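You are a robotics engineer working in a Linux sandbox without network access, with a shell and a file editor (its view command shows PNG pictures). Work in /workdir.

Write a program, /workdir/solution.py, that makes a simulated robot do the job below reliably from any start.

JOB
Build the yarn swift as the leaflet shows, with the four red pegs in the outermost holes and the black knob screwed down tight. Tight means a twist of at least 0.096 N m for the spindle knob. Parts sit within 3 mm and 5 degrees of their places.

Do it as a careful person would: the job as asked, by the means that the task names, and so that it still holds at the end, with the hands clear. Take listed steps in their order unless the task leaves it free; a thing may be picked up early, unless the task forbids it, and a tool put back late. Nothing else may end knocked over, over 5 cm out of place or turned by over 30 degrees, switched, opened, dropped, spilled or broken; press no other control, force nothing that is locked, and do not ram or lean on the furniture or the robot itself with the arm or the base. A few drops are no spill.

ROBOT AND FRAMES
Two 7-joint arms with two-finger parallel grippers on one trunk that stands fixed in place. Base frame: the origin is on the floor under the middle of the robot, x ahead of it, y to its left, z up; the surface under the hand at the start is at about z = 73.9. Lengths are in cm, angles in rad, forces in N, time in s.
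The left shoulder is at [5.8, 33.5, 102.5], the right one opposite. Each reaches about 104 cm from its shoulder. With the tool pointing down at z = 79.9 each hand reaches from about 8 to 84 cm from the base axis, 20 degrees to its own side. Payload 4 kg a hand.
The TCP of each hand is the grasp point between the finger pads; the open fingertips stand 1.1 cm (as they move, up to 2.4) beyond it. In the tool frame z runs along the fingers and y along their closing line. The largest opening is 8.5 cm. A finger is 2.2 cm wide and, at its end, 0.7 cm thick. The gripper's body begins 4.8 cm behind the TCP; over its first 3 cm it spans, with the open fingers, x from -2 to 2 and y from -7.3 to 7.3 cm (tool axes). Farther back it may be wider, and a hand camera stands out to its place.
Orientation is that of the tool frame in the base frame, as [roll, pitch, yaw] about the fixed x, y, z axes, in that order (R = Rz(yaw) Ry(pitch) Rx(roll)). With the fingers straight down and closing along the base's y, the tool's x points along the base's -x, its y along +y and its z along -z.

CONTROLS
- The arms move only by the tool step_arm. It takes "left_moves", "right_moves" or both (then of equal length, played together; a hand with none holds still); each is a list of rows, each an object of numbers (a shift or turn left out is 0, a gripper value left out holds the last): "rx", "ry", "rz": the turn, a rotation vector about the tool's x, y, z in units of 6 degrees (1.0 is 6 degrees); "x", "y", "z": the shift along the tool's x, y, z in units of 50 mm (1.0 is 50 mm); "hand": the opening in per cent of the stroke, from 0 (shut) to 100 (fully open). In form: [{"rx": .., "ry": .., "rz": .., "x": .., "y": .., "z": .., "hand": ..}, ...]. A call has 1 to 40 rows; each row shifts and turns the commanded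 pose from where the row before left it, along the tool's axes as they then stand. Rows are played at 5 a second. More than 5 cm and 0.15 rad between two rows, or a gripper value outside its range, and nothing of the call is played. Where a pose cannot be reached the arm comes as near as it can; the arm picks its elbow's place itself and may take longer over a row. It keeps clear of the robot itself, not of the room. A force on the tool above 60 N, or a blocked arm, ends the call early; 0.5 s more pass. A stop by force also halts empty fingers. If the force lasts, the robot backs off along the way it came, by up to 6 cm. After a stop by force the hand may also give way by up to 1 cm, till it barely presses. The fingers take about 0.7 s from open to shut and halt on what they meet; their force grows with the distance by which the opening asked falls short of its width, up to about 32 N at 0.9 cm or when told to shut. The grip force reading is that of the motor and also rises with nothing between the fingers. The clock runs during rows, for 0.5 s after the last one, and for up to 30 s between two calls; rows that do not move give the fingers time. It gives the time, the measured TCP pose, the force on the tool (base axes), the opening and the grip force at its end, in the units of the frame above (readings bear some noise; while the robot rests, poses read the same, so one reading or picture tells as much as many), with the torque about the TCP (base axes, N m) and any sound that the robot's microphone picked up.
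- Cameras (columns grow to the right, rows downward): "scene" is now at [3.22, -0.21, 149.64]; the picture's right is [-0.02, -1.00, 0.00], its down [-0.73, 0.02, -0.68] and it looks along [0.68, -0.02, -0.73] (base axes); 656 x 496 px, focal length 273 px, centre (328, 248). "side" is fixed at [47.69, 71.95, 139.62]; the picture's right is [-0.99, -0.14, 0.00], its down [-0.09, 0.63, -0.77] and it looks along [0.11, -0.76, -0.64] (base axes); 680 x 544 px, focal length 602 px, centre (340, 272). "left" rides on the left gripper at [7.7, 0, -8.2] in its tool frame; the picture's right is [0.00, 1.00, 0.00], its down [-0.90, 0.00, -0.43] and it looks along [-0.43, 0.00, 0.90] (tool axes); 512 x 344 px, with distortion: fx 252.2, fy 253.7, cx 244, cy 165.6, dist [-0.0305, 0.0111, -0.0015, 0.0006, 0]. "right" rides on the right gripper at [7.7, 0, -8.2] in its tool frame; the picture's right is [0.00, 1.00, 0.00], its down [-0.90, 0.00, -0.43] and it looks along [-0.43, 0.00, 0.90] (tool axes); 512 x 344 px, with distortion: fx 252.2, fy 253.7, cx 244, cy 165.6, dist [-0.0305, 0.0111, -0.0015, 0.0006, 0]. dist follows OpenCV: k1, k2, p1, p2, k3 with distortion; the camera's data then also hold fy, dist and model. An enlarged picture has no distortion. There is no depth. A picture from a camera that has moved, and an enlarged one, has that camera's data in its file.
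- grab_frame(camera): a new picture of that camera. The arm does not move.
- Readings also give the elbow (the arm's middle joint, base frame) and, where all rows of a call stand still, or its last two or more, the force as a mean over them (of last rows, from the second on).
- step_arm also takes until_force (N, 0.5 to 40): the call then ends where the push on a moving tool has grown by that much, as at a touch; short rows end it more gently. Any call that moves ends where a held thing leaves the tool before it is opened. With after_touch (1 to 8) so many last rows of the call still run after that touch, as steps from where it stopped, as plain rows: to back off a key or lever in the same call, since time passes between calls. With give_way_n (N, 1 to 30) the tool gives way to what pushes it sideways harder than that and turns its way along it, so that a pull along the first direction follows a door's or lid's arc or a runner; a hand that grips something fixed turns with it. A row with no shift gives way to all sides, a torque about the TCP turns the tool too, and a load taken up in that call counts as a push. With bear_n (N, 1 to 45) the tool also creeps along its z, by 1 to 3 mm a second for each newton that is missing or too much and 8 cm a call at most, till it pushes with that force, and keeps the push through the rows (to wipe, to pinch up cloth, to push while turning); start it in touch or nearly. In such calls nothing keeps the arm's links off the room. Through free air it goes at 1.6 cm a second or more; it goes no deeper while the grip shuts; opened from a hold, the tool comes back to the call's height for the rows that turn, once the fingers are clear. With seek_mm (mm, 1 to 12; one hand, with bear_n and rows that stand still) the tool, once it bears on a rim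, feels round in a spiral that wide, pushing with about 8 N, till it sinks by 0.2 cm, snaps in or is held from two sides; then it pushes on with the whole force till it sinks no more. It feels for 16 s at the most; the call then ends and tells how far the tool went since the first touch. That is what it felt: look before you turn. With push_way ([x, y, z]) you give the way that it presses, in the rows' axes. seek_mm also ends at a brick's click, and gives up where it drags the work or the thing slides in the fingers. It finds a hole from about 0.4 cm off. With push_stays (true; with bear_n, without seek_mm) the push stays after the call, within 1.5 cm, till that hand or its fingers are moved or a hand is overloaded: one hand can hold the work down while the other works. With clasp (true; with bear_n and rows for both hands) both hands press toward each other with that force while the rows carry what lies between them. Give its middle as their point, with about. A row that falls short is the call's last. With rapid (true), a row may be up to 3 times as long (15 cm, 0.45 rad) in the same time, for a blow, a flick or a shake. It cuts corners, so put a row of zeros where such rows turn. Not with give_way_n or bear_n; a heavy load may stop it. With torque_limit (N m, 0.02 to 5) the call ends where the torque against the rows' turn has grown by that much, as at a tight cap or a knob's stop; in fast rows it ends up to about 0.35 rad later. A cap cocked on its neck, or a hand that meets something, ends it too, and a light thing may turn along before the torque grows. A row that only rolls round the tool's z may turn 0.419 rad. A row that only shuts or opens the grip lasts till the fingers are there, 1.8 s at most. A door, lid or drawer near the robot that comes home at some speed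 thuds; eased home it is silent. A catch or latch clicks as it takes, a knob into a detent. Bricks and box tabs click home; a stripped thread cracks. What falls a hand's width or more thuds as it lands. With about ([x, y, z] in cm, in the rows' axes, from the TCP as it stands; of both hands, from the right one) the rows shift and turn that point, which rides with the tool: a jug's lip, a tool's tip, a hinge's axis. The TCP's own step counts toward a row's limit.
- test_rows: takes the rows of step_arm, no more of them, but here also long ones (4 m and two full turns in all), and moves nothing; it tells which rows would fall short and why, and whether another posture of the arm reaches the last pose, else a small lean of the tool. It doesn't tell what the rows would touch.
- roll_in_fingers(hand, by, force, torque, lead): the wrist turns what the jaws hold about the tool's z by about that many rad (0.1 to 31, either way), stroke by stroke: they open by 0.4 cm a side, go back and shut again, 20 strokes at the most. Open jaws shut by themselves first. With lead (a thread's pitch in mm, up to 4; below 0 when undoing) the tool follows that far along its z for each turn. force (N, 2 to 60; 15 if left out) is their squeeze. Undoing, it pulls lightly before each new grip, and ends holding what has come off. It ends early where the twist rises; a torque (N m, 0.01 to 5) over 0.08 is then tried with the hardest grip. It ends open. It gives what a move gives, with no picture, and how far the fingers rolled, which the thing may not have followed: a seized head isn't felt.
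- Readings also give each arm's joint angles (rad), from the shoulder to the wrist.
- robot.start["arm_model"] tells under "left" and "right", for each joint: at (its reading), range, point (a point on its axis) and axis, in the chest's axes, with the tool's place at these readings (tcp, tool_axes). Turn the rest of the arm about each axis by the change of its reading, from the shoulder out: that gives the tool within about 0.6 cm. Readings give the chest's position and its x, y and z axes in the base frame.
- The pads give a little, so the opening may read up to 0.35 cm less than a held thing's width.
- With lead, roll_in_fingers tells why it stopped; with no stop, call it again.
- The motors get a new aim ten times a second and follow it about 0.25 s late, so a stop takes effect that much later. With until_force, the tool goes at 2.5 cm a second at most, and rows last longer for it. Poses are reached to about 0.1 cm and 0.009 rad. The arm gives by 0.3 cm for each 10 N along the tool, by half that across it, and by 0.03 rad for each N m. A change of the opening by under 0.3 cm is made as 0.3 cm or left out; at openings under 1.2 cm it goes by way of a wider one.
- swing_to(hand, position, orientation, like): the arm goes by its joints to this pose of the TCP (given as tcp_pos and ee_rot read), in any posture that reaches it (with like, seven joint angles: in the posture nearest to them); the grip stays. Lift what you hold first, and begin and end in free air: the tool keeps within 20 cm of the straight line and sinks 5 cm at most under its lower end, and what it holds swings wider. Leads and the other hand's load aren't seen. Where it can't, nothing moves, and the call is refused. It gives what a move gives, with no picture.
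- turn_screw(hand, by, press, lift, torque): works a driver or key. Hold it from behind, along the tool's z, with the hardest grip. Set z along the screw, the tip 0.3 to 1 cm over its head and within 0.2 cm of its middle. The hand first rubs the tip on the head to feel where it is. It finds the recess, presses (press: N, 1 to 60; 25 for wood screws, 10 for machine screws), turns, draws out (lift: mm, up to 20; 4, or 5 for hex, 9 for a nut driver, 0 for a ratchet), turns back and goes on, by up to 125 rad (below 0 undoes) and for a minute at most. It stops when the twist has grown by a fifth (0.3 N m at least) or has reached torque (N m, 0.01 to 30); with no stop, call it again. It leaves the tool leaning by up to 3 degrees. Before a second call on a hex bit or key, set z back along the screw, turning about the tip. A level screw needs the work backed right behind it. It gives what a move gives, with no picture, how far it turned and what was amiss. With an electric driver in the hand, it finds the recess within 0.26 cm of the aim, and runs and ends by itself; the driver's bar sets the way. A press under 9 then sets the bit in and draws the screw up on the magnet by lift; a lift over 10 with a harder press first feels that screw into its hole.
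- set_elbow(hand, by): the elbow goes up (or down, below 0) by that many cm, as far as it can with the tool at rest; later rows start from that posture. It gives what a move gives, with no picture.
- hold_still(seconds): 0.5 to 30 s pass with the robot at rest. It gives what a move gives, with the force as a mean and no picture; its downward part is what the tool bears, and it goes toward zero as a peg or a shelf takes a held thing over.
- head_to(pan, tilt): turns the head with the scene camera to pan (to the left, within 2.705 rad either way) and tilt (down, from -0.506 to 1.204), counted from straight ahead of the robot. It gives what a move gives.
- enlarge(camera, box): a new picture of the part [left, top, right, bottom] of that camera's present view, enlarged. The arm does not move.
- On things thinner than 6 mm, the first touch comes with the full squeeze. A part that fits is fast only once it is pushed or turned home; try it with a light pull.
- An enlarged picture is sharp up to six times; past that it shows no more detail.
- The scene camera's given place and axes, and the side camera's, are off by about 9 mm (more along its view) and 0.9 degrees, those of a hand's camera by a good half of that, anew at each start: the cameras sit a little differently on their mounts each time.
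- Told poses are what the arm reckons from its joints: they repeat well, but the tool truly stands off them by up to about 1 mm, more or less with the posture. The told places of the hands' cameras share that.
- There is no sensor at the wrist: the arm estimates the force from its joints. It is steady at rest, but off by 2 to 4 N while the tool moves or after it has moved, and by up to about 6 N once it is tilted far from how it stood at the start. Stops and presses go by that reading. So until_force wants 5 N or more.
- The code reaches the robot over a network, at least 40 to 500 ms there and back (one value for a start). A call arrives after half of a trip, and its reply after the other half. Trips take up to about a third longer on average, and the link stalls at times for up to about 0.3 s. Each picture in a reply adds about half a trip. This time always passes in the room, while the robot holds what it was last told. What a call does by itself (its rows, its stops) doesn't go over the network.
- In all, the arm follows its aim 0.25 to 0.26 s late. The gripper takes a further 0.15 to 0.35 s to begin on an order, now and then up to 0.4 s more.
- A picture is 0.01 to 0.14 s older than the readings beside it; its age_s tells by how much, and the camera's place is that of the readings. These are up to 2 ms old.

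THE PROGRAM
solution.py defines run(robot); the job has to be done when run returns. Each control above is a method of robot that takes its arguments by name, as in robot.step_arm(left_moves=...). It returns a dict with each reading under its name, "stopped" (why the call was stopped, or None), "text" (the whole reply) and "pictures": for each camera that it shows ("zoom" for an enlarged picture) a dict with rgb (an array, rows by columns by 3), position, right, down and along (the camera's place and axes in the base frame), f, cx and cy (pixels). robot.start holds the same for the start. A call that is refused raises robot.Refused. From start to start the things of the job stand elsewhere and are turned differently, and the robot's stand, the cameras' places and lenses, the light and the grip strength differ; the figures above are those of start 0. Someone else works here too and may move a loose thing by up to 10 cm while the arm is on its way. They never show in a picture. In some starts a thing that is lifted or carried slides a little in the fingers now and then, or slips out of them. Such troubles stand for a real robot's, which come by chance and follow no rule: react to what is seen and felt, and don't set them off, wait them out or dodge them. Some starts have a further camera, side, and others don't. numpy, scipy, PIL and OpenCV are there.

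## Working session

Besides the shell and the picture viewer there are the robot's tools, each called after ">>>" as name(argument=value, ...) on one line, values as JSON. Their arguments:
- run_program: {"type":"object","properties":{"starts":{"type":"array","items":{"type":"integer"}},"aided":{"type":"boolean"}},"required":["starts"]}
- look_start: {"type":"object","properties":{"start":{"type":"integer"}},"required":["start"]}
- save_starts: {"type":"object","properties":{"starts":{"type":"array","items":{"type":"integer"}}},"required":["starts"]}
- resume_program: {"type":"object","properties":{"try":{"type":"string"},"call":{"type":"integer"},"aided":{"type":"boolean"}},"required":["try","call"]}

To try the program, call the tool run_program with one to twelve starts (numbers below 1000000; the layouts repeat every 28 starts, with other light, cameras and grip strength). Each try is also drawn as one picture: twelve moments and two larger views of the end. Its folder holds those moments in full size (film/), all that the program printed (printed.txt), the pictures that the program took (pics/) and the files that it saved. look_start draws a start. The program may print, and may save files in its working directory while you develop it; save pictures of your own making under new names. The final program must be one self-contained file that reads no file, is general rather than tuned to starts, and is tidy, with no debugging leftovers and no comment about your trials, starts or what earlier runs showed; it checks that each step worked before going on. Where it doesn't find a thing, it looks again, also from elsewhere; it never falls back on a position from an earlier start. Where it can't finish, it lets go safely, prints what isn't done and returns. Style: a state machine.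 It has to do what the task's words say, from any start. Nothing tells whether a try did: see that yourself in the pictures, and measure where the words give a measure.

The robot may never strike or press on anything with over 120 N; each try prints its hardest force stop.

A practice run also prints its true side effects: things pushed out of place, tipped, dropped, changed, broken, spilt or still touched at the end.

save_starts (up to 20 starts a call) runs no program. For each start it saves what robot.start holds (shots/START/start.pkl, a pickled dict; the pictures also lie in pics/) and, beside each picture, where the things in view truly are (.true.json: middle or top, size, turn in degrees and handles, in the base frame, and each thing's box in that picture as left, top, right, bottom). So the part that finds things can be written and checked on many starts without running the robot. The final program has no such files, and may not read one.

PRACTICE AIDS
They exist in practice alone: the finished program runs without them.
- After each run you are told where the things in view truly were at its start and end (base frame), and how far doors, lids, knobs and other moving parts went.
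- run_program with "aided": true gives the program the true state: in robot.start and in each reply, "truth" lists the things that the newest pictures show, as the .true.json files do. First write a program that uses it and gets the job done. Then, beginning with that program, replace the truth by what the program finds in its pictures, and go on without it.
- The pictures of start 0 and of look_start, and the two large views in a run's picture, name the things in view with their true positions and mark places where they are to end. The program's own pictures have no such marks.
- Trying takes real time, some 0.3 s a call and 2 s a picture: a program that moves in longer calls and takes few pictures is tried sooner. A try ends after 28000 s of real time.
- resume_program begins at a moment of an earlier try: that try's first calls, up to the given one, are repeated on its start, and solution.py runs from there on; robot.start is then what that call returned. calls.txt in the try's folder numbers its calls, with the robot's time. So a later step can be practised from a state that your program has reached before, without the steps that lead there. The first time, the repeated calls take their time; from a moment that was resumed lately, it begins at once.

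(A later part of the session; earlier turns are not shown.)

```bash
cd /workdir && cat src/g_*.py src/h_*.py src/i_*.py src/j_*.py
```

```text
# ---------------------------------------------------------------- planning

LEANS = np.array([0, -8, -15, -22, -28, -34]) * DEG
WIDE_LEANS = np.arange(-60, 41, 5) * DEG  # for a part that has fallen over


def may_lean(lean):
    return WIDE_LEANS[0] - 3 * DEG < lean < WIDE_LEANS[-1] + 3 * DEG


def opening_for(part):
    return GRIPS[part.kind][1] * part.scale + 1.5


class Planner:
    """Chooses how an arm takes a part and how it sets it down, among obstacles."""

    def __init__(self, obstacles, part):
        self.obstacles, self.part = obstacles, part
        self.hand = gripper_skin(opening_for(part))

    def strain(self, arm, stance, coming_from):
        """The cost of a stance; infinite where it is out of reach or the open hand has no room."""
        if not (may_lean(stance.lean) and arm.reaches(stance)):
            return np.inf
        room = self.obstacles.room(carried(stance.tool, self.hand))
        easy_lean = -15 * DEG if self.part.kind == "peg" else 0
        return np.inf if room < 0.05 else (
            ((stance.lean - easy_lean) / (20 * DEG)) ** 2 + 3 * max(0, 1.2 - room) ** 2
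            + ((stance.heading - arm.inward(stance.place)) / (90 * DEG)) ** 2
            + 0.5 * min(abs(stance.heading - coming_from), 0.5) + 2 * (arm.bend(stance) < arm.LEAST_BEND))

    def grasp(self, arm, heading, lean, goal):
        """The stance that takes the part with the fingertips clear of the ground here and at the goal."""
        part, axes = self.part, tool_axes(heading, lean)
        height, width, bite = np.array(GRIPS[part.kind]) * part.scale
        aside = BAR_GRIP * np.sign(part.pose[:3, 0] @ level(heading)) if isinstance(part, Bar) else 0
        point = carried(part.pose, (aside, 0, height))
        pads = point + np.outer((-0.5, 0.5), axes[:, 1]) * opening_for(part)
        depth = point[2] - max(part.shape[:, 2].min(), *self.obstacles.tray.floor(pads)) - 0.2
        last_lean = lean + tipping(part.axis, heading) * goal.upright
        if depth < 0.1 + 0.45 * abs(np.sin(2 * lean)) or not may_lean(last_lean):
            return None
        bite = min(bite, (depth - PAD * abs(np.sin(lean))) / np.cos(lean))
        if goal.upright:
            bite = min(bite, (height - 0.2 - PAD * abs(np.sin(last_lean))) / np.cos(last_lean))
        return arm.standing(point + axes[:, 2] * (bite - fingertip(width)), heading, lean)

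    @staticmethod
    def placing(arm, load, goal, heading):
        """The stance near this heading in which the load comes to stand as the goal does."""
        lean = nearest(np.arctan2(-load.axis[0], -load.axis[2]) - tipping(goal.axis, heading), 0)
        if isinstance(load, Bar):
            held = load.at(pose(axes=tool_axes(heading, lean)) @ load.pose)
            heading += nearest(goal.heading - held.heading, 0, np.pi)
        return arm.standing(goal.place - tool_axes(heading, lean) @ load.place, heading, lean)

    def placings(self, arm, load, goal, coming_from):
        """The possible placings with their costs, the best first."""
        stances = (self.placing(arm, load, goal, heading) for heading in goal.headings())
        costs = ((self.strain(arm, stance, coming_from), stance) for stance in stances)
        return cheapest(entry for entry in costs if entry[0] < np.inf)

    def transfers(self, arms, goal):
        """The possible ways to bring the part to the goal, as (cost, arm, grasp, placing), the best first."""
        found = []
        for arm, lean in itertools.product(arms, LEANS if self.part.axis[2] > 0.9 else WIDE_LEANS):
            grasps = filter(None, (self.grasp(arm, heading, lean, goal) for heading in self.part.headings()))
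            costs = [(self.strain(arm, grasp, arm.stance.heading), grasp) for grasp in grasps]
            for cost, grasp in cheapest(costs)[:2]:
                if cost < np.inf:
                    load = self.part.at(seen_from(grasp.tool, self.part.pose))
                    cost += 0.5 * (length(arm.stance.place - grasp.place) > 20)
                    found += [(cost + more, arm, grasp, placing)
                              for more, placing in self.placings(arm, load, goal, grasp.heading)[:1]]
        return cheapest(found)


def lookouts(arm, point, across, tray, things):
    """Stances from which the arm's camera sees a point from low down, best at right angles to `across`."""
    lean, slope = 25 * DEG, 0.32
    obstacles, hand, sights = Obstacles(tray, things), gripper_skin(WIDE_OPEN), point + ring(1.5, 1.0, 12)
    found = []
    for heading, distance in itertools.product(np.arange(36) * 10 * DEG, range(36, 72, 7)):
        eye = point + distance * (slope * UP - level(heading))
        stance = arm.standing(eye - tool_axes(heading, lean) @ arm.mount[:3, 3], heading, lean)
        on_own_side = arm.sign * (eye - point)[1] > 8
        if on_own_side and arm.reaches(stance, 0) and obstacles.room(carried(stance.tool, hand)) > 3.5:
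            hidden = np.any([thing.hides(eye, sights) for thing in things], axis=0).mean()
            found.append((4 * np.cos(heading - across) ** 2 + distance / 20 + 10 * hidden, stance))
    return [stance for _, stance in cheapest(found)]


def free_spots(obstacles, radius, cell):
    """Places on the mat with this much room round them."""
    spots = obstacles.tray.grid(-radius, cell).reshape(-1, 3)
    return spots[obstacles.beside(spots).min(1) > radius]


def best_cross(arms, tray, spot, scale, things):
    """The cost and heading of the best way for the pale arm to lie on a spindle at this spot."""
    loose = [thing for thing in things if thing.kind not in ("foot", "collar", "pale")]
    beside_pale = Obstacles(tray, loose).beside
    beside_dark = Obstacles(tray, [thing for thing in loose if thing.kind != "dark"]).beside
    pegs = np.array([thing.place for thing in things if thing.kind == "peg"])
    pegger = min(arms, key=lambda arm: arm.span(pegs).sum())
    costs = {}
    for heading in np.arange(0, np.pi, 5 * DEG):
        ways = level(heading), level(heading + np.pi / 2)
        ends = np.array([[spot - way * scale * BAR_LENGTH / 2, spot + way * scale * BAR_LENGTH / 2] for way in ways])
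        gaps = np.array([beside(line(*pair, 1.0)).min() for beside, pair in zip((beside_pale, beside_dark), ends)])
        holes = spot + (ends.reshape(4, 3) - spot) * 2 * HOLE_PLACES[-1] / BAR_LENGTH
        costs[heading] = (25 * np.sum(np.maximum(0, 5.5 - gaps) ** 2) + 1000 * (gaps.min() < 2.2)
                          + np.sum(np.maximum(0, pegger.span(holes) - 72) ** 2)
                          + np.sum(np.maximum(0, -tray.margin(holes)) ** 2))
    return min(zip(costs.values(), costs))


def best_spot(arms, tray, foot, things):
    """Where the foot should stand, so that every part can be brought there and the knob screwed from above."""
    def cost(spot):
        if min(arm.span(spot) for arm in arms) > 67:
            return np.inf
        spans = [min(max(arm.span(spot), arm.span(thing.place)) for arm in arms)
                 for thing in things if thing.kind in ("collar", "knob", "dark")]
        moving = length((spot - foot.place)[:2])
        return (best_cross(arms, tray, spot, foot.scale, things)[0] + np.sum(np.maximum(0, np.array(spans) - 72) ** 2)
                + (moving > 0) * (250 + 5 * moving))

    return min([foot.place, *free_spots(Obstacles(tray, things), FOOT_RADIUS * foot.scale + 1.2, 1.5)], key=cost)


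# ---------------------------------------------------------------- the swift

class Seat(NamedTuple):
    """Where a part goes: on which part, where in that part's frame, and how far in from the first touch."""
    base: str
    place: tuple
    depth: float

    def mouth(self, base):
        return base.world(self.place + UP * self.depth)


def on_spindle(height, recess=0.0):
    return Seat("foot", (0, 0, height), SPINDLE_TOP - recess - height)


def in_hole(bar, side):
    return Seat(bar, (side * HOLE_PLACES[-1], 0, BAR_HEIGHT - TENON), TENON)


SEATS = {  # in the leaflet's order
    "collar": on_spindle(FOOT_HEIGHT),
    "pale": on_spindle(FOOT_HEIGHT + COLLAR_HEIGHT),
    "dark": on_spindle(FOOT_HEIGHT + COLLAR_HEIGHT, BAR_HEIGHT / 2),
    "knob": on_spindle(SPINDLE_TOP - 0.5),
    "peg 1": in_hole("dark", -1), "peg 2": in_hole("dark", 1),
    "peg 3": in_hole("pale", -1), "peg 4": in_hole("pale", 1),
}
THREAD_PITCH, THREAD_LENGTH = 0.125, 0.78


def kind_of(name):
    return name.split()[0]


class Scene:
    """What is known of the kit: where the loose parts were last seen, and what is put together."""

    def __init__(self, tray, scale=1.0, bars=()):
        self.tray, self.scale = tray, scale
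        self.loose = {bar.kind: Bar(bar.kind, bar.pose, scale) for bar in bars}
        self.seated, self.tight, self.cross_heading = [], False, 0.0
        self.dark_tip = 0.0  # a single peg may weigh its end of the dark arm down
        self.stands = []  # the block that the pegs come in
        self.doubted = []  # places at which a close look found nothing

    def missing(self):
        return [name for name in ("foot", *self.waiting()) if name not in self.loose]

    def waiting(self):
        return [name for name in SEATS if name not in self.seated]

    def forget(self, name):
        self.loose.pop(name, None)
        self.seated = [other for other in self.seated if other != name]

    def note_seated(self, name):
        self.forget(name)
        self.seated.append(name)

    def part(self, name):
        return self.on_seat(name) if name in self.seated else self.loose[name]

    def on_seat(self, name):
        seat, axes = SEATS[name], turn(UP * self.cross_heading)
        base = self.part(seat.base)
        place = base.world(seat.place - UP * THREAD_LENGTH * (name == "knob" and self.tight))
        if name == "dark":
            axes = axes @ turn(UP * np.pi / 2) @ turn([0, self.dark_tip, 0])
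        return new_part(kind_of(name), pose(place, base.pose[:3, :3] if isinstance(base, Bar) else axes), self.scale)

    def goal(self, name):
        """A part as it is to be held on its seat: level, even if that is tipped."""
        part = self.on_seat(name)
        return part.at(pose(part.place, turn(UP * bearing(part.pose[:3, 0]))))

    def after(self, turned=0.0, **moved):
        """The scene as it will be once the cross is turned or loose parts are moved."""
        twin = copy.copy(self)
        twin.cross_heading, twin.loose = self.cross_heading + turned, {**self.loose, **moved}
        return twin

    def things(self, *but):
        names = [*self.loose, *(self.seated if "foot" in self.loose else ())]
        return [self.part(name) for name in names if name not in but] + self.stands

    def obstacles(self, *but):
        return Obstacles(self.tray, self.things(*but))

    def spots(self, name, near):
        """The part as it might rest on free places of the mat, the nearest places first."""
        part, obstacles = new_part(kind_of(name), pose(), self.scale), self.obstacles(name)
        headings = {"peg": (0, 45, 90, 135), "pale": (90, 82, 98), "dark": (90, 82, 98)}.get(part.kind, (0,))
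        ways = [way for heading in headings for way in attitudes(part.kind, self.tray.heading + heading * DEG)]
        ways = list({axes.tobytes(): (axes, height) for axes, height in ways}.values())
        places = free_spots(obstacles, *((2.5, 1.5) if isinstance(part, Bar) else (4.5, 3.0)))
        for place, (axes, height) in itertools.product(sorted(places, key=lambda place: length(place - near)), ways):
            spot = part.at(pose(place + (UP * height - axes[:, 2] * part.height / 2) * self.scale, axes))
            if obstacles.beside(spot.shape).min() > 1 and self.tray.margin(spot.shape).min() > 0.5:
                yield spot


# ---------------------------------------------------------------- getting a part to its seat

class Push(NamedTuple):
    """A stroke of the shut fingertips against a part, with the scene as it is at each point of their path."""
    name: str
    path: list
    scenes: list

    def stroke(self, arms):
        """The best arm and stances for it, or None."""
        hand, found = gripper_skin(0), []
        obstacles = [self.scenes[0].obstacles()] + [scene.obstacles(self.name) for scene in self.scenes[1:]]
        for arm, quarter, lean in itertools.product(arms, range(4), WIDE_LEANS[::3]):
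            inward = arm.inward(self.path[0])
            heading = nearest(bearing(self.path[-1] - self.path[0]) + quarter * np.pi / 2, inward)
            to_tcp = UP * PAD * abs(np.sin(lean)) - tool_axes(heading, lean)[:, 2] * fingertip(0)
            stances = [Stance(point + to_tcp, heading, lean) for point in self.path]
            if all(map(arm.reaches, stances)):
                room = min(things.room(carried(stance.tool, hand)) for things, stance in zip(obstacles, stances))
                found += [(2 * lean ** 2 + 0.1 * abs(heading - inward) - min(room, 1), arm, stances)] * bool(room > 0)
        return next(((arm, stances) for _, arm, stances in cheapest(found)[:3]
                     if arm.can_pass(stances[0], stances[-1])), None)


def cross_turns(scene):
    """Pushes against the pale arm that turn the cross without its meeting anything."""
    hub = scene.part("pale").place
    in_the_way = Obstacles(scene.tray, [part for part in scene.things("foot", *scene.seated)
                                        if part.shape[:, 2].max() > hub[2] - 0.3])
    cross = np.vstack([scene.part(name).shape for name in ("pale", "dark") if name in scene.seated]) - hub
    for sense, side, size in itertools.product((-1, 1), (0, np.pi), range(15, 121, 15)):
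        angles = sense * np.arange(-10, size + 1, 5) * DEG
        if all(in_the_way.room(hub + cross @ turn(-UP * angle)) > 0.7 for angle in angles[3:]):
            beside_arm = scene.cross_heading + side + angles - sense * 17 * DEG
            yield Push("pale", [hub + 0.4 * UP + 10 * level(heading) for heading in beside_arm],
                       [scene.after(angle * (angle * sense > 0)) for angle in angles])


def shoves(scene, name):
    """Pushes that slide a small part away from whatever it lies against."""
    part, others = scene.loose[name], scene.obstacles(name, *scene.seated)
    for heading, aside in itertools.product(bearing(part.axis) + np.arange(12) * 30 * DEG, (0, -0.9, 0.9)):
        way, stretches = level(heading), np.arange(-1.0, 6)
        behind = part.middle + way * (((part.shape - part.middle) @ way).min() - 1.2) + np.cross(UP, way) * aside
        path = behind + np.outer(stretches, way)
        path[:, 2] = max(part.shape[:, 2].min(), scene.tray.floor(path[:, None] + ring(1.5, 0, 8)).max()) + 0.25
        parts = [part.moved(way * max(stretch, 0)) for stretch in stretches]
        gaps = [(moved.shape[:, 2] - others.ground(moved.shape)).min() for moved in parts]
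        if min(gaps) > min(gaps[0], 0) - 0.1 and gaps[-1] > -0.2:
            yield Push(name, list(path), [scene.after(**{name: moved}) for moved in parts])


class Route:
    """The ways in which a loose part can get to a goal: at once, by a stopover on the mat, or after a push."""

    def __init__(self, arms, scene, name, goal=None):
        self.arms, self.scene, self.name = arms, scene, name
        self.part, self.goal, self.obstacles = scene.loose[name], goal or scene.goal(name), scene.obstacles(name)
        self.cross = Obstacles(scene.tray, [scene.part(name) for name in ("pale", "dark") if name in scene.seated])

    def transfers(self, part, goal):
        under_cross = (self.cross.ground(part.shape, 0.8) > part.shape[:, 2].max() + 0.5).any()
        return [] if under_cross else Planner(self.obstacles, part).transfers(self.arms, goal)

    def cost(self):
        return min((way[0] for way in self.transfers(self.part, self.goal)), default=100 + self.crowding())

    def crowding(self):
        return np.sum(np.maximum(0, 8 - self.obstacles.beside(self.part.middle[None])) ** 2)

    def way(self, part=None, goal=None):
        """The best arm and grasp for one carry, or None."""
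        for _, arm, grasp, placing in self.transfers(part or self.part, goal or self.goal)[:8]:
            if arm.can_pass(grasp.shifted(UP * 7), grasp, placing.shifted(UP * 6), placing):
                return arm, grasp
        return None

    def stopover(self, tries=400):
        """A place and attitude on the mat by way of which two carries do it, or None."""
        spots = (spot for spot in self.scene.spots(self.name, (self.part.place + self.goal.place) / 2)
                 if -0.3 < spot.axis[2] < self.part.axis[2] + 1.3)
        return next((spot for spot in itertools.islice(spots, tries if self.way(goal=self.part) else 0)
                     if self.transfers(spot, self.goal) and self.way(goal=spot) and self.way(part=spot)), None)

    def push(self, attempt):
        """A push that opens a way, or failing that a different one each attempt, with its arm and stances."""
        pushes = [*(cross_turns(self.scene) if "pale" in self.scene.seated else ()),
                  *(shoves(self.scene, self.name) if isinstance(self.part, Turned) else ())]
        routes = [Route(self.arms, push.scenes[-1], self.name) for push in pushes]
        ranked = cheapest((route.crowding() + 0.3 * len(push.path) + 30 * (push.name == self.name), push, route)
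                          for push, route in zip(pushes, routes))
        possible = []
        for _, push, route in ranked:
            stroke = push.stroke(self.arms)
            if stroke and (route.way() or len(possible) < 8 and route.stopover(40)):
                return push, *stroke
            possible += [(push, *stroke)] if stroke else []
        if not possible:
            raise Setback(f"there is no way to bring the {self.name} to its seat")
        possible = [entry for entry in possible if entry[0].name == self.name] or possible
        return possible[attempt % len(possible)]


# ---------------------------------------------------------------- watching a part go in

class Watcher:
    """The free hand's camera, standing to one side, where it sees how high the arm's load is over its seat."""

    def __init__(self, camera, arm, scene, name):
        self.camera, self.arm, self.seat, self.bias = camera, arm, SEATS[name], np.zeros(3)
        self.base, self.others = scene.part(self.seat.base), scene.things(name, self.seat.base)
        self.on_base = seen_from(self.base.pose, scene.on_seat(name).pose)
        views = [self.look(self.base.shape), self.look(around(self.mouth, 4))]
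        tilt = np.array([1, 2, 1.5]) * DEG * isinstance(self.base, Bar)
        self.base = sure(fit(self.base, views, [0.4] * 3, tilt, self.base.pose[:3, :3],
                             hidden_by=[arm.held if arm.load else scene.part(name)]))
        raised = self.base.pose[2, 0] * self.seat.place[0]
        self.raised = raised if raised > 0.12 else 0.0  # a peg at its other end may tip a bar up
        self.level = self.mouth[2] - self.raised

    @property
    def mouth(self):
        return self.seat.mouth(self.base)

    @property
    def aside(self):
        """The level way from the load to the mouth."""
        return (self.mouth - self.arm.held.place) * (1, 1, 0)

    @property
    def entered(self):
        return self.mouth[2] - self.arm.held.place[2]

    @property
    def pressed(self):
        """How far the mouth lies under its height on a level base."""
        return self.level + self.bias[2] - self.mouth[2]

    def look(self, points):
        view = self.camera.look(points - self.bias)
        view.told = pose(self.bias) @ view.told
        view.hidden_by = view.hidden_by + self.arm.camera.hidden_by + self.others
        return view

    def agree_on(self, base):
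        """From now on sees the seat just where another camera has measured it."""
        shift = self.seat.mouth(base) - self.mouth
        self.base, self.bias = self.base.moved(shift), self.bias + shift

    def follow(self):
        """Measures the load anew, and a base that may tip; what it cannot see well stays as it was reckoned."""
        arm, base = self.arm, self.base
        own_eye, view, held = arm.camera.look().eye, self.look(around(self.mouth + 2 * UP, 3.5)), arm.held
        if isinstance(base, Bar):
            seen = fit(base, [view], [0.03] * 3, np.array([0.3, 0.7, 0.2]) * DEG, base.pose[:3, :3],
                       hidden_by=[held], tries=1)
            self.base = seen if seen.quality > SURE else base
        own_sight = tool_axes(arm.stance.heading, -tipping(own_eye - held.middle, arm.stance.heading))
        free = self.entered < 0.5
        seen = fit(held, [view], (0.12, 0.02, 0.3 if free else 0.01), np.array([0.3, 3, 0.3]) * DEG, own_sight,
                   hidden_by=[self.base], tries=int(free))
        arm.held = seen if seen.quality > SURE else held

    def height_of(self, part):
        """How far over its seat a part that was let go is seen to stand; infinite if it is not there."""
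        goal = part.at(self.base.pose @ self.on_base)
        tilt = np.array([1, 1, 1.5]) * DEG * isinstance(part, Bar) + np.array([1, 1, 0]) * DEG * (part.kind == "peg")
        seen = fit(goal, [self.look(goal.close_up)], (0.08, 0.08, 0.5), tilt, about=goal.place,
                   hidden_by=[self.base.moved(-0.35 * UP)])
        miss = seen.place - goal.place
        return miss[2] if seen.quality > SURE and length(miss[:2]) < 0.4 else np.inf
```

```bash
cd /workdir && cat src/k_*.py
```

```text
# ---------------------------------------------------------------- the job

MAT_HEIGHT = 74.5  # a first guess, until the hand cameras have measured it
KNOB_TORQUE = 0.15  # N m
MOST_MISSES, MOST_PUSHES, MOST_SETBACKS = 6, 15, 15


class State(enum.Enum):
    CALIBRATE, SURVEY, CHOOSE, PUSH, FETCH, SET_DOWN, LINE_UP, INSERT, SEAT, VERIFY, TIGHTEN, RECOVER, END = range(13)


class Builder:
    """The state machine: each state is the method of its name, which returns the next state."""

    def __init__(self, robot):
        self.robot, self.head = robot, Camera(robot, "scene")
        self.arms = [Arm(robot, "left"), Arm(robot, "right")]
        self.scene, self.calibrated = Scene(None), False
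        self.arm, self.name = self.arms[0], "foot"  # the hand at work and its part
        self.spot = None  # that part's goal on the mat, if it is not to go on its seat yet
        self.watcher, self.misses, self.pushes, self.setbacks = None, 0, 0, 0

    def run(self):
        state = State.CALIBRATE
        while state is not State.END and self.setbacks <= MOST_SETBACKS:
            try:
                state = getattr(self, state.name.lower())()
            except (Setback, self.robot.Refused) as trouble:
                print(f"{state.name.lower()}: {trouble}")
                state, self.setbacks = State.RECOVER, self.setbacks + 1
        self.stand_down()
        undone = [f"seating the {name}" for name in self.scene.waiting()]
        undone += [] if self.scene.tight else ["tightening the knob"]
        print("Not done: " + ", ".join(undone) if undone else "The yarn swift is built.")

    # ------------------------------------------------------------ states

    def calibrate(self):
        """Measures the cameras' errors, the kit's scale and the mat's height on the two arms of the kit."""
        self.rest()
        self.robot.head_to(pan=0.0, tilt=0.85)
        self.head.error = np.eye(4)
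        whole = self.head.look()
        self.scene = Scene(Tray(whole, MAT_HEIGHT))
        rough = [bar.at(pose(whole.on_plane(whole.project(bar.place), MAT_HEIGHT), turn(UP * bar.heading)))
                 for bar in self.bars_from_afar(whole)]
        bars = [self.calibrate_arm(arm, bar) for arm, bar in zip(self.arms, rough)]
        scale, height = np.mean([(bar.scale, bar.place[2]) for bar in bars], axis=0)
        self.scene.scale = scale
        self.rest()
        whole = self.head.look()
        calibrate_head(whole, self.bars_from_afar(whole), bars)
        self.scene, self.calibrated = Scene(Tray(whole, height), scale, bars), True
        return State.SURVEY

    def survey(self):
        """With the hands clear, looks whether all is as it was left, and searches for what is missing."""
        scene, tray = self.scene, self.scene.tray
        self.rest()
        whole = self.head.look()
        self.confirm("foot")
        self.look_for(["foot"], self.head, whole)
        if "foot" in scene.loose:
            if "pale" in scene.seated:
                self.find_cross(whole)
            for name in SEATS:
                self.confirm(name)
        self.look_for(scene.missing(), self.head, whole)
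        across, swing = tray.half[1] * level(tray.heading + np.pi / 2), (0, 50, -50, 100, -100)[self.setbacks % 5]
        for arm, side in itertools.product(self.arms, (0.15, 0.75)):
            if scene.missing() and self.aim(arm, tray.centre + arm.sign * side * across, swing * DEG, -25 * DEG, 38):
                self.look_for(scene.missing(), arm.camera, arm.camera.look())
        if scene.missing():
            raise Setback("not found: " + ", ".join(scene.missing()))
        scene.stands = scene.stands or [new_part("stand", part.pose, scene.scale) for part in scene.loose.values()
                                        if part.kind == "peg" and part.upright]
        return State.CHOOSE

    def choose(self):
        """Settles the next step, in the leaflet's order."""
        scene, foot, self.spot = self.scene, self.scene.loose["foot"], None
        if not scene.seated:
            spot = best_spot(self.arms, scene.tray, foot, scene.things("foot"))
            if length(spot - foot.place) > 1:
                self.name, self.spot = "foot", foot.at(pose(spot))
                return State.FETCH
        if "knob" in scene.seated and not scene.tight:
            self.name = "knob"
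            return State.TIGHTEN
        if not scene.waiting():
            return State.END
        self.name = scene.waiting()[0]
        if self.name == "pale":
            scene.cross_heading = best_cross(self.arms, scene.tray, foot.place, scene.scale, scene.things())[1]
        if kind_of(self.name) == "peg":
            self.pair_peg_and_hole()
        if self.route().way():
            return State.FETCH
        self.spot = self.route().stopover()
        return State.FETCH if self.spot else State.PUSH

    def push(self):
        """Makes room round a part that no hand can take: turns the cross, or slides the part away."""
        self.pushes += 1
        if self.pushes > MOST_PUSHES:
            return State.END
        push, self.arm, stances = self.route().push(self.pushes)
        self.arm.grip(0)
        self.travel(self.arm, stances[0].shifted(UP * 4))
        self.reach_for(stances[0])
        self.scene = push.scenes[-1]
        self.arm.move(*stances, stances[-2], step=0.35, touch=12)
        self.travel(self.arm, self.arm.stance.shifted(UP * 7))
        return State.SURVEY

    def fetch(self):
        """Goes over the part, looks until it is seen to keep still, and takes it."""
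        for _ in range(6):
            before = self.scene.loose[self.name]
            self.arm, grasp = self.best_grasp()
            self.arm.grip(opening_for(before))
            self.travel(self.arm, grasp.shifted(UP * 7))
            part = self.sight()
            heading = min(part.headings(), key=lambda heading: abs(nearest(heading - grasp.heading, 0)))
            if length(part.middle - before.middle) < 0.3 and abs(nearest(heading - grasp.heading, 0)) < 0.2:
                break
        else:
            raise Setback(f"the {self.name} does not keep still")
        arm = self.arm
        self.reach_for(self.planner(part).grasp(arm, heading, grasp.lean, self.goal()) or grasp)
        if isinstance(part, Bar):  # a grip would not tell that an arm was moved along its length
            sure(settle(part, [arm.camera.look()], 0.2, self.scene.things(self.name)))
        arm.grip(0)
        closing = arm.tool[:3, 1]
        arm.held = part.moved(closing * ((arm.stance.place - part.middle) @ closing))
        self.scene.forget(self.name)
        arm.check_load()
        self.misses = 0
        return State.SET_DOWN if self.spot else State.LINE_UP

    def set_down(self):
        """Carries the load to its spot on the mat and lets go."""
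        stance = self.best_placing()
        self.travel(self.arm, stance)
        self.arm.move(stance, step=0.5, touch=8)
        self.let_go()
        self.travel(self.arm, self.arm.stance.shifted(UP * 7))
        self.sight()
        return State.SURVEY

    def line_up(self):
        """Carries the load to its seat and, seen from above and from the side, holds it just over the mouth."""
        arm, stance = self.arm, self.best_placing()
        over = stance.shifted(UP * (SEATS[self.name].depth + 1.2))
        self.travel(arm, self.clear_of_hole(over) if arm.load.kind == "peg" else over)
        self.watcher = watcher = self.post_watcher()
        watcher.agree_on(self.measure(watcher.base))
        for gap in (1.2, 0.35):
            goal = self.goal()
            stance = Planner.placing(arm, arm.load, goal.moved(watcher.mouth - goal.place), stance.heading)
            arm.move(stance.at_least(arm.stance.place[2]), stance.shifted(UP * gap), step=0.7)
            watcher.follow()
        other_aim = 0.06 * level(self.misses * np.pi / 2) * (self.misses > 1)
        for _ in range(10):
            if arm.trim(watcher.aside + other_aim):
                watcher.follow()
        return State.INSERT

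    def insert(self):
        """Lowers the load a millimetre at a time until it is seen to go in; from a rim it backs off."""
        watcher = self.watcher
        lowered, step = watcher.entered, 0.1
        while step > 0 or lowered > -0.3:
            self.arm.nudge(-UP * step)
            watcher.follow()
            lowered += step
            if watcher.entered > 0.3:
                return State.SEAT
            if watcher.pressed > 0.06 or lowered - watcher.entered > watcher.raised + 0.3:
                step = -0.2
        self.misses += 1
        if self.misses >= MOST_MISSES:
            raise Setback(f"the {self.name} does not go in")
        return State.LINE_UP

    def seat(self):
        """Sets the load home and lets go."""
        depth = SEATS[self.name].depth * self.scene.scale
        if self.arm.load.kind == "peg":
            self.sink_peg(depth)
        else:
            self.slide_down_spindle(depth)
        self.let_go()
        return State.VERIFY

    def verify(self):
        """Rises off the part and looks whether it sits where it should."""
        self.travel(self.arm, self.arm.stance.shifted(UP * 8))
        height = self.post_watcher().height_of(self.goal())
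        if height == np.inf and kind_of(self.name) == "peg":
            self.scene.forget(self.name)
        if height > 0.25:
            raise Setback(f"the {self.name} is not seated")
        self.scene.note_seated(self.name)
        return State.SURVEY

    def tighten(self):
        """Screws the knob down until the twist rises, and looks whether it went down."""
        scene = self.scene
        self.arm = arm = min(self.arms, key=lambda arm: arm.span(self.goal().place))

        def grasp():
            return self.planner(self.goal()).grasp(arm, arm.inward(self.goal().place), 0, self.goal())

        self.rest(but=arm)
        arm.grip(opening_for(self.goal()))
        self.travel(arm, grasp().shifted(UP * 5))
        scene.loose["foot"] = sure(settle(scene.loose["foot"], [arm.camera.look()], 0.4, scene.things("foot"), 0.1))
        self.reach_for(grasp())
        for _ in range(5):
            stopped = arm.read(self.robot.roll_in_fingers(hand=arm.side, by=31, force=15, torque=KNOB_TORQUE,
                                                          lead=10 * THREAD_PITCH))["stopped"]
            if stopped:
                break
        self.travel(arm, grasp().shifted(UP * 8))
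        height = self.post_watcher().height_of(self.goal())
        if not height < 0.25:
            scene.forget("knob")
        if not (height < -THREAD_LENGTH / 2 and "twist" in (stopped or "")):
            raise Setback("the knob is not tight")
        scene.tight = True
        return State.SURVEY

    def recover(self):
        """After a setback: sets a load down, or notes its loss, and begins anew from what is seen."""
        arm = self.arm
        arm.wait(1.5)
        self.rest(but=arm)
        if arm.load and arm.holds():
            self.spot = next(filter(self.placings, self.scene.spots(self.name, arm.held.place)), None)
            return State.SET_DOWN if self.spot else State.END
        if arm.load:
            over_seat = not self.spot and length((arm.held.place - self.goal().place)[:2]) < 1.5
            self.let_go()
            if over_seat:
                return State.VERIFY
            self.scene.forget(self.name)
        return State.SURVEY if self.calibrated else State.CALIBRATE

    def stand_down(self):
        """Sets down whatever is still held and takes the hands clear."""
        arm = self.arm
        try:
            if arm.load and arm.holds():
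                drop = (arm.held.shape[:, 2] - self.scene.obstacles().ground(arm.held.shape)).min()
                arm.move(arm.stance.shifted(-UP * max(drop, 0)), step=0.5, touch=8)
            if arm.load:
                self.let_go()
            self.rest()
        except (Setback, self.robot.Refused) as trouble:
            print(f"The hands may not be clear: {trouble}")

    # ------------------------------------------------------------ choosing

    def goal(self):
        """The part at work, posed where it is to go."""
        return self.spot or self.scene.goal(self.name)

    def planner(self, part):
        return Planner(self.scene.obstacles(self.name), part)

    def route(self):
        return Route(self.arms, self.scene, self.name, self.spot)

    def placings(self, goal):
        return self.planner(goal).placings(self.arm, self.arm.load, goal, self.arm.stance.heading)

    def best_grasp(self):
        way = self.route().way()
        if not way:
            raise Setback(f"no hand can take the {self.name} where it is to go")
        self.rest(but=way[0])
        return way

    def best_placing(self):
        for _, stance in self.placings(self.goal())[:8]:
            if self.arm.can_pass(stance.shifted(UP * 6), stance):
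                return stance
        raise Setback(f"the hand cannot set the {self.name} down")

    def clear_of_hole(self, over):
        """A stance beyond the hole, in which the peg does not hide it from the hand's camera."""
        arm, rim = self.arm, self.goal().world(ring(1.1, TENON, 12))
        for ahead in np.arange(1.5 + 6 * abs(over.lean), 14):
            stance = over.shifted(1.3 * UP + ahead * level(over.heading))
            if not arm.load.hides(arm.mount[:3, 3], carried(np.linalg.inv(stance.tool), rim)).any():
                break
        return stance

    def pair_peg_and_hole(self):
        """Takes the farther hole of an arm first, so that no peg is reached over, and the easiest peg for it."""
        scene, loose, waiting = self.scene, self.scene.loose, self.scene.waiting()
        arm = min(self.arms, key=lambda arm: arm.span(loose[self.name].place))
        holes = [name for name in waiting if SEATS[name].base == SEATS[self.name].base]
        self.name = max(holes, key=lambda name: arm.span(scene.on_seat(name).place))
        peg = min(waiting, key=lambda name: Route(self.arms, scene, name, self.goal()).cost())
        loose[self.name], loose[peg] = loose[peg], loose[self.name]

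    # ------------------------------------------------------------ moving

    def travel(self, arm, goal):
        """Goes up, across and down, no higher than things on the way require; stays clear above the goal."""
        hand = np.vstack([gripper_skin(arm.opening)] + ([arm.load.shape] if arm.load else []))
        margin, obstacles = 1.2 if isinstance(arm.load, Turned) else 2.2, self.scene.obstacles()

        def clear_height(stance):
            rise = obstacles.rise(carried(stance.tool, hand), margin)
            return stance.place[2] + rise if rise else 0

        height = max(map(clear_height, [arm.stance, *arm.stance.way_to(goal, 1.5, 0.07)]))
        if arm.load and height > arm.stance.place[2]:
            arm.move(arm.stance.at_least(min(height, arm.stance.place[2] + 2)), step=0.15)
        for stance in (arm.raised(arm.stance, height), arm.raised(goal, height), goal.at_least(clear_height(goal))):
            if length(np.subtract(stance.tool, arm.tool)).max() > 0.1:
                arm.move(stance, step=2.5 if arm.load else 4.0)

    def reach_for(self, grasp):
        arm = self.arm
        arm.move(grasp.at_least(arm.stance.place[2] - 1), grasp, step=0.5, touch=12)
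        if length(arm.stance.place - grasp.place) > 0.5:
            raise Setback(f"the hand met something above the {self.name}")

    def slide_down_spindle(self, depth):
        """Goes down, and a little to each side where the load catches on the end of the thread."""
        arm = self.arm
        home = arm.stance.shifted(UP * (self.watcher.entered - depth))
        for attempt in range(12):
            there = home.shifted(0.1 * level(attempt * 135 * DEG) * (attempt > 0))
            arm.move(there.at_least(arm.stance.place[2] - 0.1), there, step=0.5, touch=8 + attempt)
            if arm.stance.place[2] - home.place[2] < (0.12 if attempt < 3 else 0.3):
                return
        raise Setback(f"the {self.name} sticks on the spindle")

    def sink_peg(self, depth):
        """Lowers a peg till it just bears on its arm, and stands it upright: let go any other way, it may jump out."""
        arm, watcher = self.arm, self.watcher
        for attempt in range(30):
            gap, bears = depth - watcher.entered, watcher.pressed > 0.04
            if gap < (0.1 + 0.01 * attempt if bears else -0.1) and watcher.pressed > -0.1:
                break
            step = -0.2 if bears else 0.2 if gap - watcher.pressed > 0.25 else 0.1
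            arm.nudge(watcher.aside * (bears or length(watcher.aside) > 0.06) / 2 - UP * step)
            watcher.follow()
        for _ in range(3):
            tilt = np.cross(arm.held.axis, UP)
            if length(tilt) > 0.35 * DEG:
                arm.nudge(spin=tilt)
                watcher.follow()

    def let_go(self):
        arm = self.arm
        self.scene.loose[self.name], arm.load = arm.held, None
        arm.grip(*(opening_for(self.scene.loose[self.name]) - np.array([1.8, 1.45, 1.1, 0.4])))

    def rest(self, but=None):
        mat = self.scene.tray.centre[2] if self.scene.tray else MAT_HEIGHT
        for arm in self.arms:
            if arm is not but and length(arm.stance.place - arm.rest.place) > 3:
                arm.retire(mat + 19)

    def aim(self, arm, point, swing, lean, distance):
        """Points the hand's camera at a point from well above all parts; False if the arm cannot."""
        heading, height = arm.inward(point) + swing, self.scene.tray.centre[2] + (19 if self.calibrated else 13)
        stances = (arm.standing(point - tool_axes(heading, lean) @ carried(arm.mount, UP * distance), heading, lean)
                   .at_least(height) for lean in np.arange(lean, 1, 2 * DEG))
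        stance = next((stance for stance in stances if arm.bend(stance) > arm.LEAST_BEND), None)
        self.rest(but=arm)
        if not (stance and arm.reaches(stance, 0) and arm.can_pass(stance)):
            return False
        arm.move(stance, step=4.0)
        return True

    def post_watcher(self):
        """Sends the free hand to where it sees the seat from the side, across the line of the other's sight."""
        arm, seat, scene = self.arm, SEATS[self.name], self.scene
        free, mouth = self.arms[arm is self.arms[0]], seat.mouth(scene.part(seat.base))
        stances = lookouts(free, mouth, arm.stance.heading, scene.tray, scene.things(self.name))
        stance = next(filter(free.can_pass, stances[:12]), None)
        if not stance:
            raise Setback(f"the {free.side} hand finds no place to watch from")
        free.grip(WIDE_OPEN)
        self.travel(free, stance)
        return Watcher(free.camera, arm, scene, self.name)

    # ------------------------------------------------------------ looking

    def bars_from_afar(self, whole):
        """The two bars as they fit the uncalibrated head's pictures, from left to right."""
        bars = []
        for kind in ("pale", "dark"):
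            for middle, heading in patches(kind, whole, self.scene.tray, [], 3):
                bar = Bar(kind, pose(middle - UP * PATCHES[kind][2], turn(UP * heading)), self.scene.scale)
                view = self.head.look(bar.shape)
                bar = fit_whole_bar(bar, view, (0.7, 0.7, 2.5), view.frame[:3, :3])
                if bar.quality > SURE:
                    bars.append(bar)
                    break
            else:
                raise Setback(f"the {kind} arm is not in sight")
        return sorted(bars, key=lambda bar: -bar.place[1])

    def calibrate_arm(self, arm, rough):
        """Looks at a bar from several sides, which gives the camera's error and the bar's place and scale."""
        arm.camera.error = np.eye(4)
        self.aim(arm, rough.middle, nearest(rough.heading + np.pi / 2 - arm.inward(rough.middle), 0, np.pi),
                 -20 * DEG, 38)
        view = arm.camera.look()
        first = sure(fit_whole_bar(rough, view, (0.8, 1.5, 1.3), rough.pose[:3, :3]))
        seen = [Edges(first, view, ()).match(0.06)]
        bar = first = first.at(pose(first.place, turn(UP * first.heading)))
        end = min(Bar.holes[[1, 4]], key=lambda hole: abs(arm.span(bar.world(hole)) - 45))
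        for point, swing, lean in ((end, 0, -35), (end, -100, 0), (end, 0, 12), (end, 100, 0), (end * 0, 0, -15)):
            if self.aim(arm, bar.world(point), swing * DEG, lean * DEG, 23):
                view = arm.camera.look(around(bar.world(point), 5))
                sighting = fit(bar, [view], (0.8, 0.8, 1), np.array([0.7, 0.7, 1.5]) * DEG, about=bar.world(point))
                if sighting.quality > SURE:
                    seen.append(Edges(sighting, view, ()).match(0.06))
                    bar = calibrate_hand(arm.camera, seen, first)
        if len(seen) < 5 or bar.quality < 0.7:
            raise Setback(f"the {arm.side} camera's views of the {bar.kind} arm do not agree")
        return bar

    def confirm(self, name):
        """Looks with the head whether a loose part is still there, or whether a peg stands in its hole."""
        scene = self.scene
        if name in scene.loose or kind_of(name) == "peg" and scene.tight:
            part, others = scene.loose.get(name) or scene.on_seat(name), scene.things(name)
            view = self.head.look(part.shape)
            seen = settle(part, [view], 0.5, others, 0.2 if name in scene.loose else 0.5)
            if seen.quality < SURE:
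                if view.shows(part.shape, others).mean() > 0.4:
                    scene.forget(name)
            elif name not in scene.loose:
                scene.note_seated(name)
            elif length(seen.middle - part.middle) > 0.6:
                scene.loose[name] = scene.tray.surfaced(seen, view.eye)

    def find_cross(self, whole):
        """Looks with the head how the arms have turned on the spindle, and whether the dark one is tipped."""
        scene = self.scene
        view = self.head.look(scene.part("pale").world(ring(BAR_LENGTH / 2, BAR_HEIGHT)))

        def sighting(name, tilt):
            bar = scene.part(name)
            return fit(bar, [view], [0.25] * 3, np.array(tilt) * DEG, bar.pose[:3, :3], hidden_by=scene.things(name))

        hints = [heading for _, heading in patches("pale", whole, scene.tray, [], 2)]
        for scene.cross_heading in nearest(np.r_[scene.cross_heading, hints], scene.cross_heading, np.pi):
            pale = sighting("pale", (0.5, 1, 3))
            if pale.quality > SURE:
                break
        scene.cross_heading = nearest(sure(pale).heading, scene.cross_heading)
        if scene.tight:
            dark = sighting("dark", (0.3, 2.5, 0.4))
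            scene.dark_tip = -np.arcsin(dark.pose[2, 0]) if dark.quality > SURE else scene.dark_tip

    def look_for(self, names, camera, whole):
        scene = self.scene
        for name in names:
            if name in scene.missing():
                part = search(camera, whole, kind_of(name), scene.tray, scene.scale, scene.things(), scene.doubted)
                scene.loose.update({name: part} if part else {})

    def sight(self):
        """Measures the part at work from where the hand stands, and follows it if it was moved."""
        scene, camera = self.scene, self.arm.camera
        part = scene.loose.pop(self.name)
        views = [camera.look(), camera.look(part.close_up)]
        seen = settle(part, views, 0.6, scene.things(), 0.5)
        if seen.quality < SURE:
            seen = search(camera, views[0], part.kind, scene.tray, scene.scale, scene.things())
        if not seen:
            scene.doubted.append(part.middle)
            raise Setback(f"the {self.name} is not where it was")
        scene.loose[self.name] = scene.tray.surfaced(seen, views[0].eye)
        return scene.loose[self.name]

    def measure(self, base):
        """Measures the load and, in the same pictures, the base that it is to go on; returns the base."""
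        arm, held, seat = self.arm, self.arm.held, SEATS[self.name]
        others = self.scene.things(seat.base)
        views = [arm.camera.look(points) for points in (None, held.world(held.focus), around(seat.mouth(base), 2))]
        tipped = 1 if held.kind in ("collar", "knob") else 4
        for play in (1, 3):
            seen = fit(held, views, (0.25 * play, 0.1, 0.3 * play), np.array([0.5, tipped * play, 0.7]) * DEG,
                       arm.tool[:3, :3], arm.stance.place, others)
            if seen.quality > SURE:
                break
        arm.held = sure(seen)
        tilt = np.array([0.3, 0.3, 1]) * DEG * isinstance(base, Bar)
        return sure(fit(base, views, (0.4, 0.4, 0.15), tilt, about=seat.mouth(base), hidden_by=[seen, *others]))


def run(robot):
    Builder(robot).run()
```

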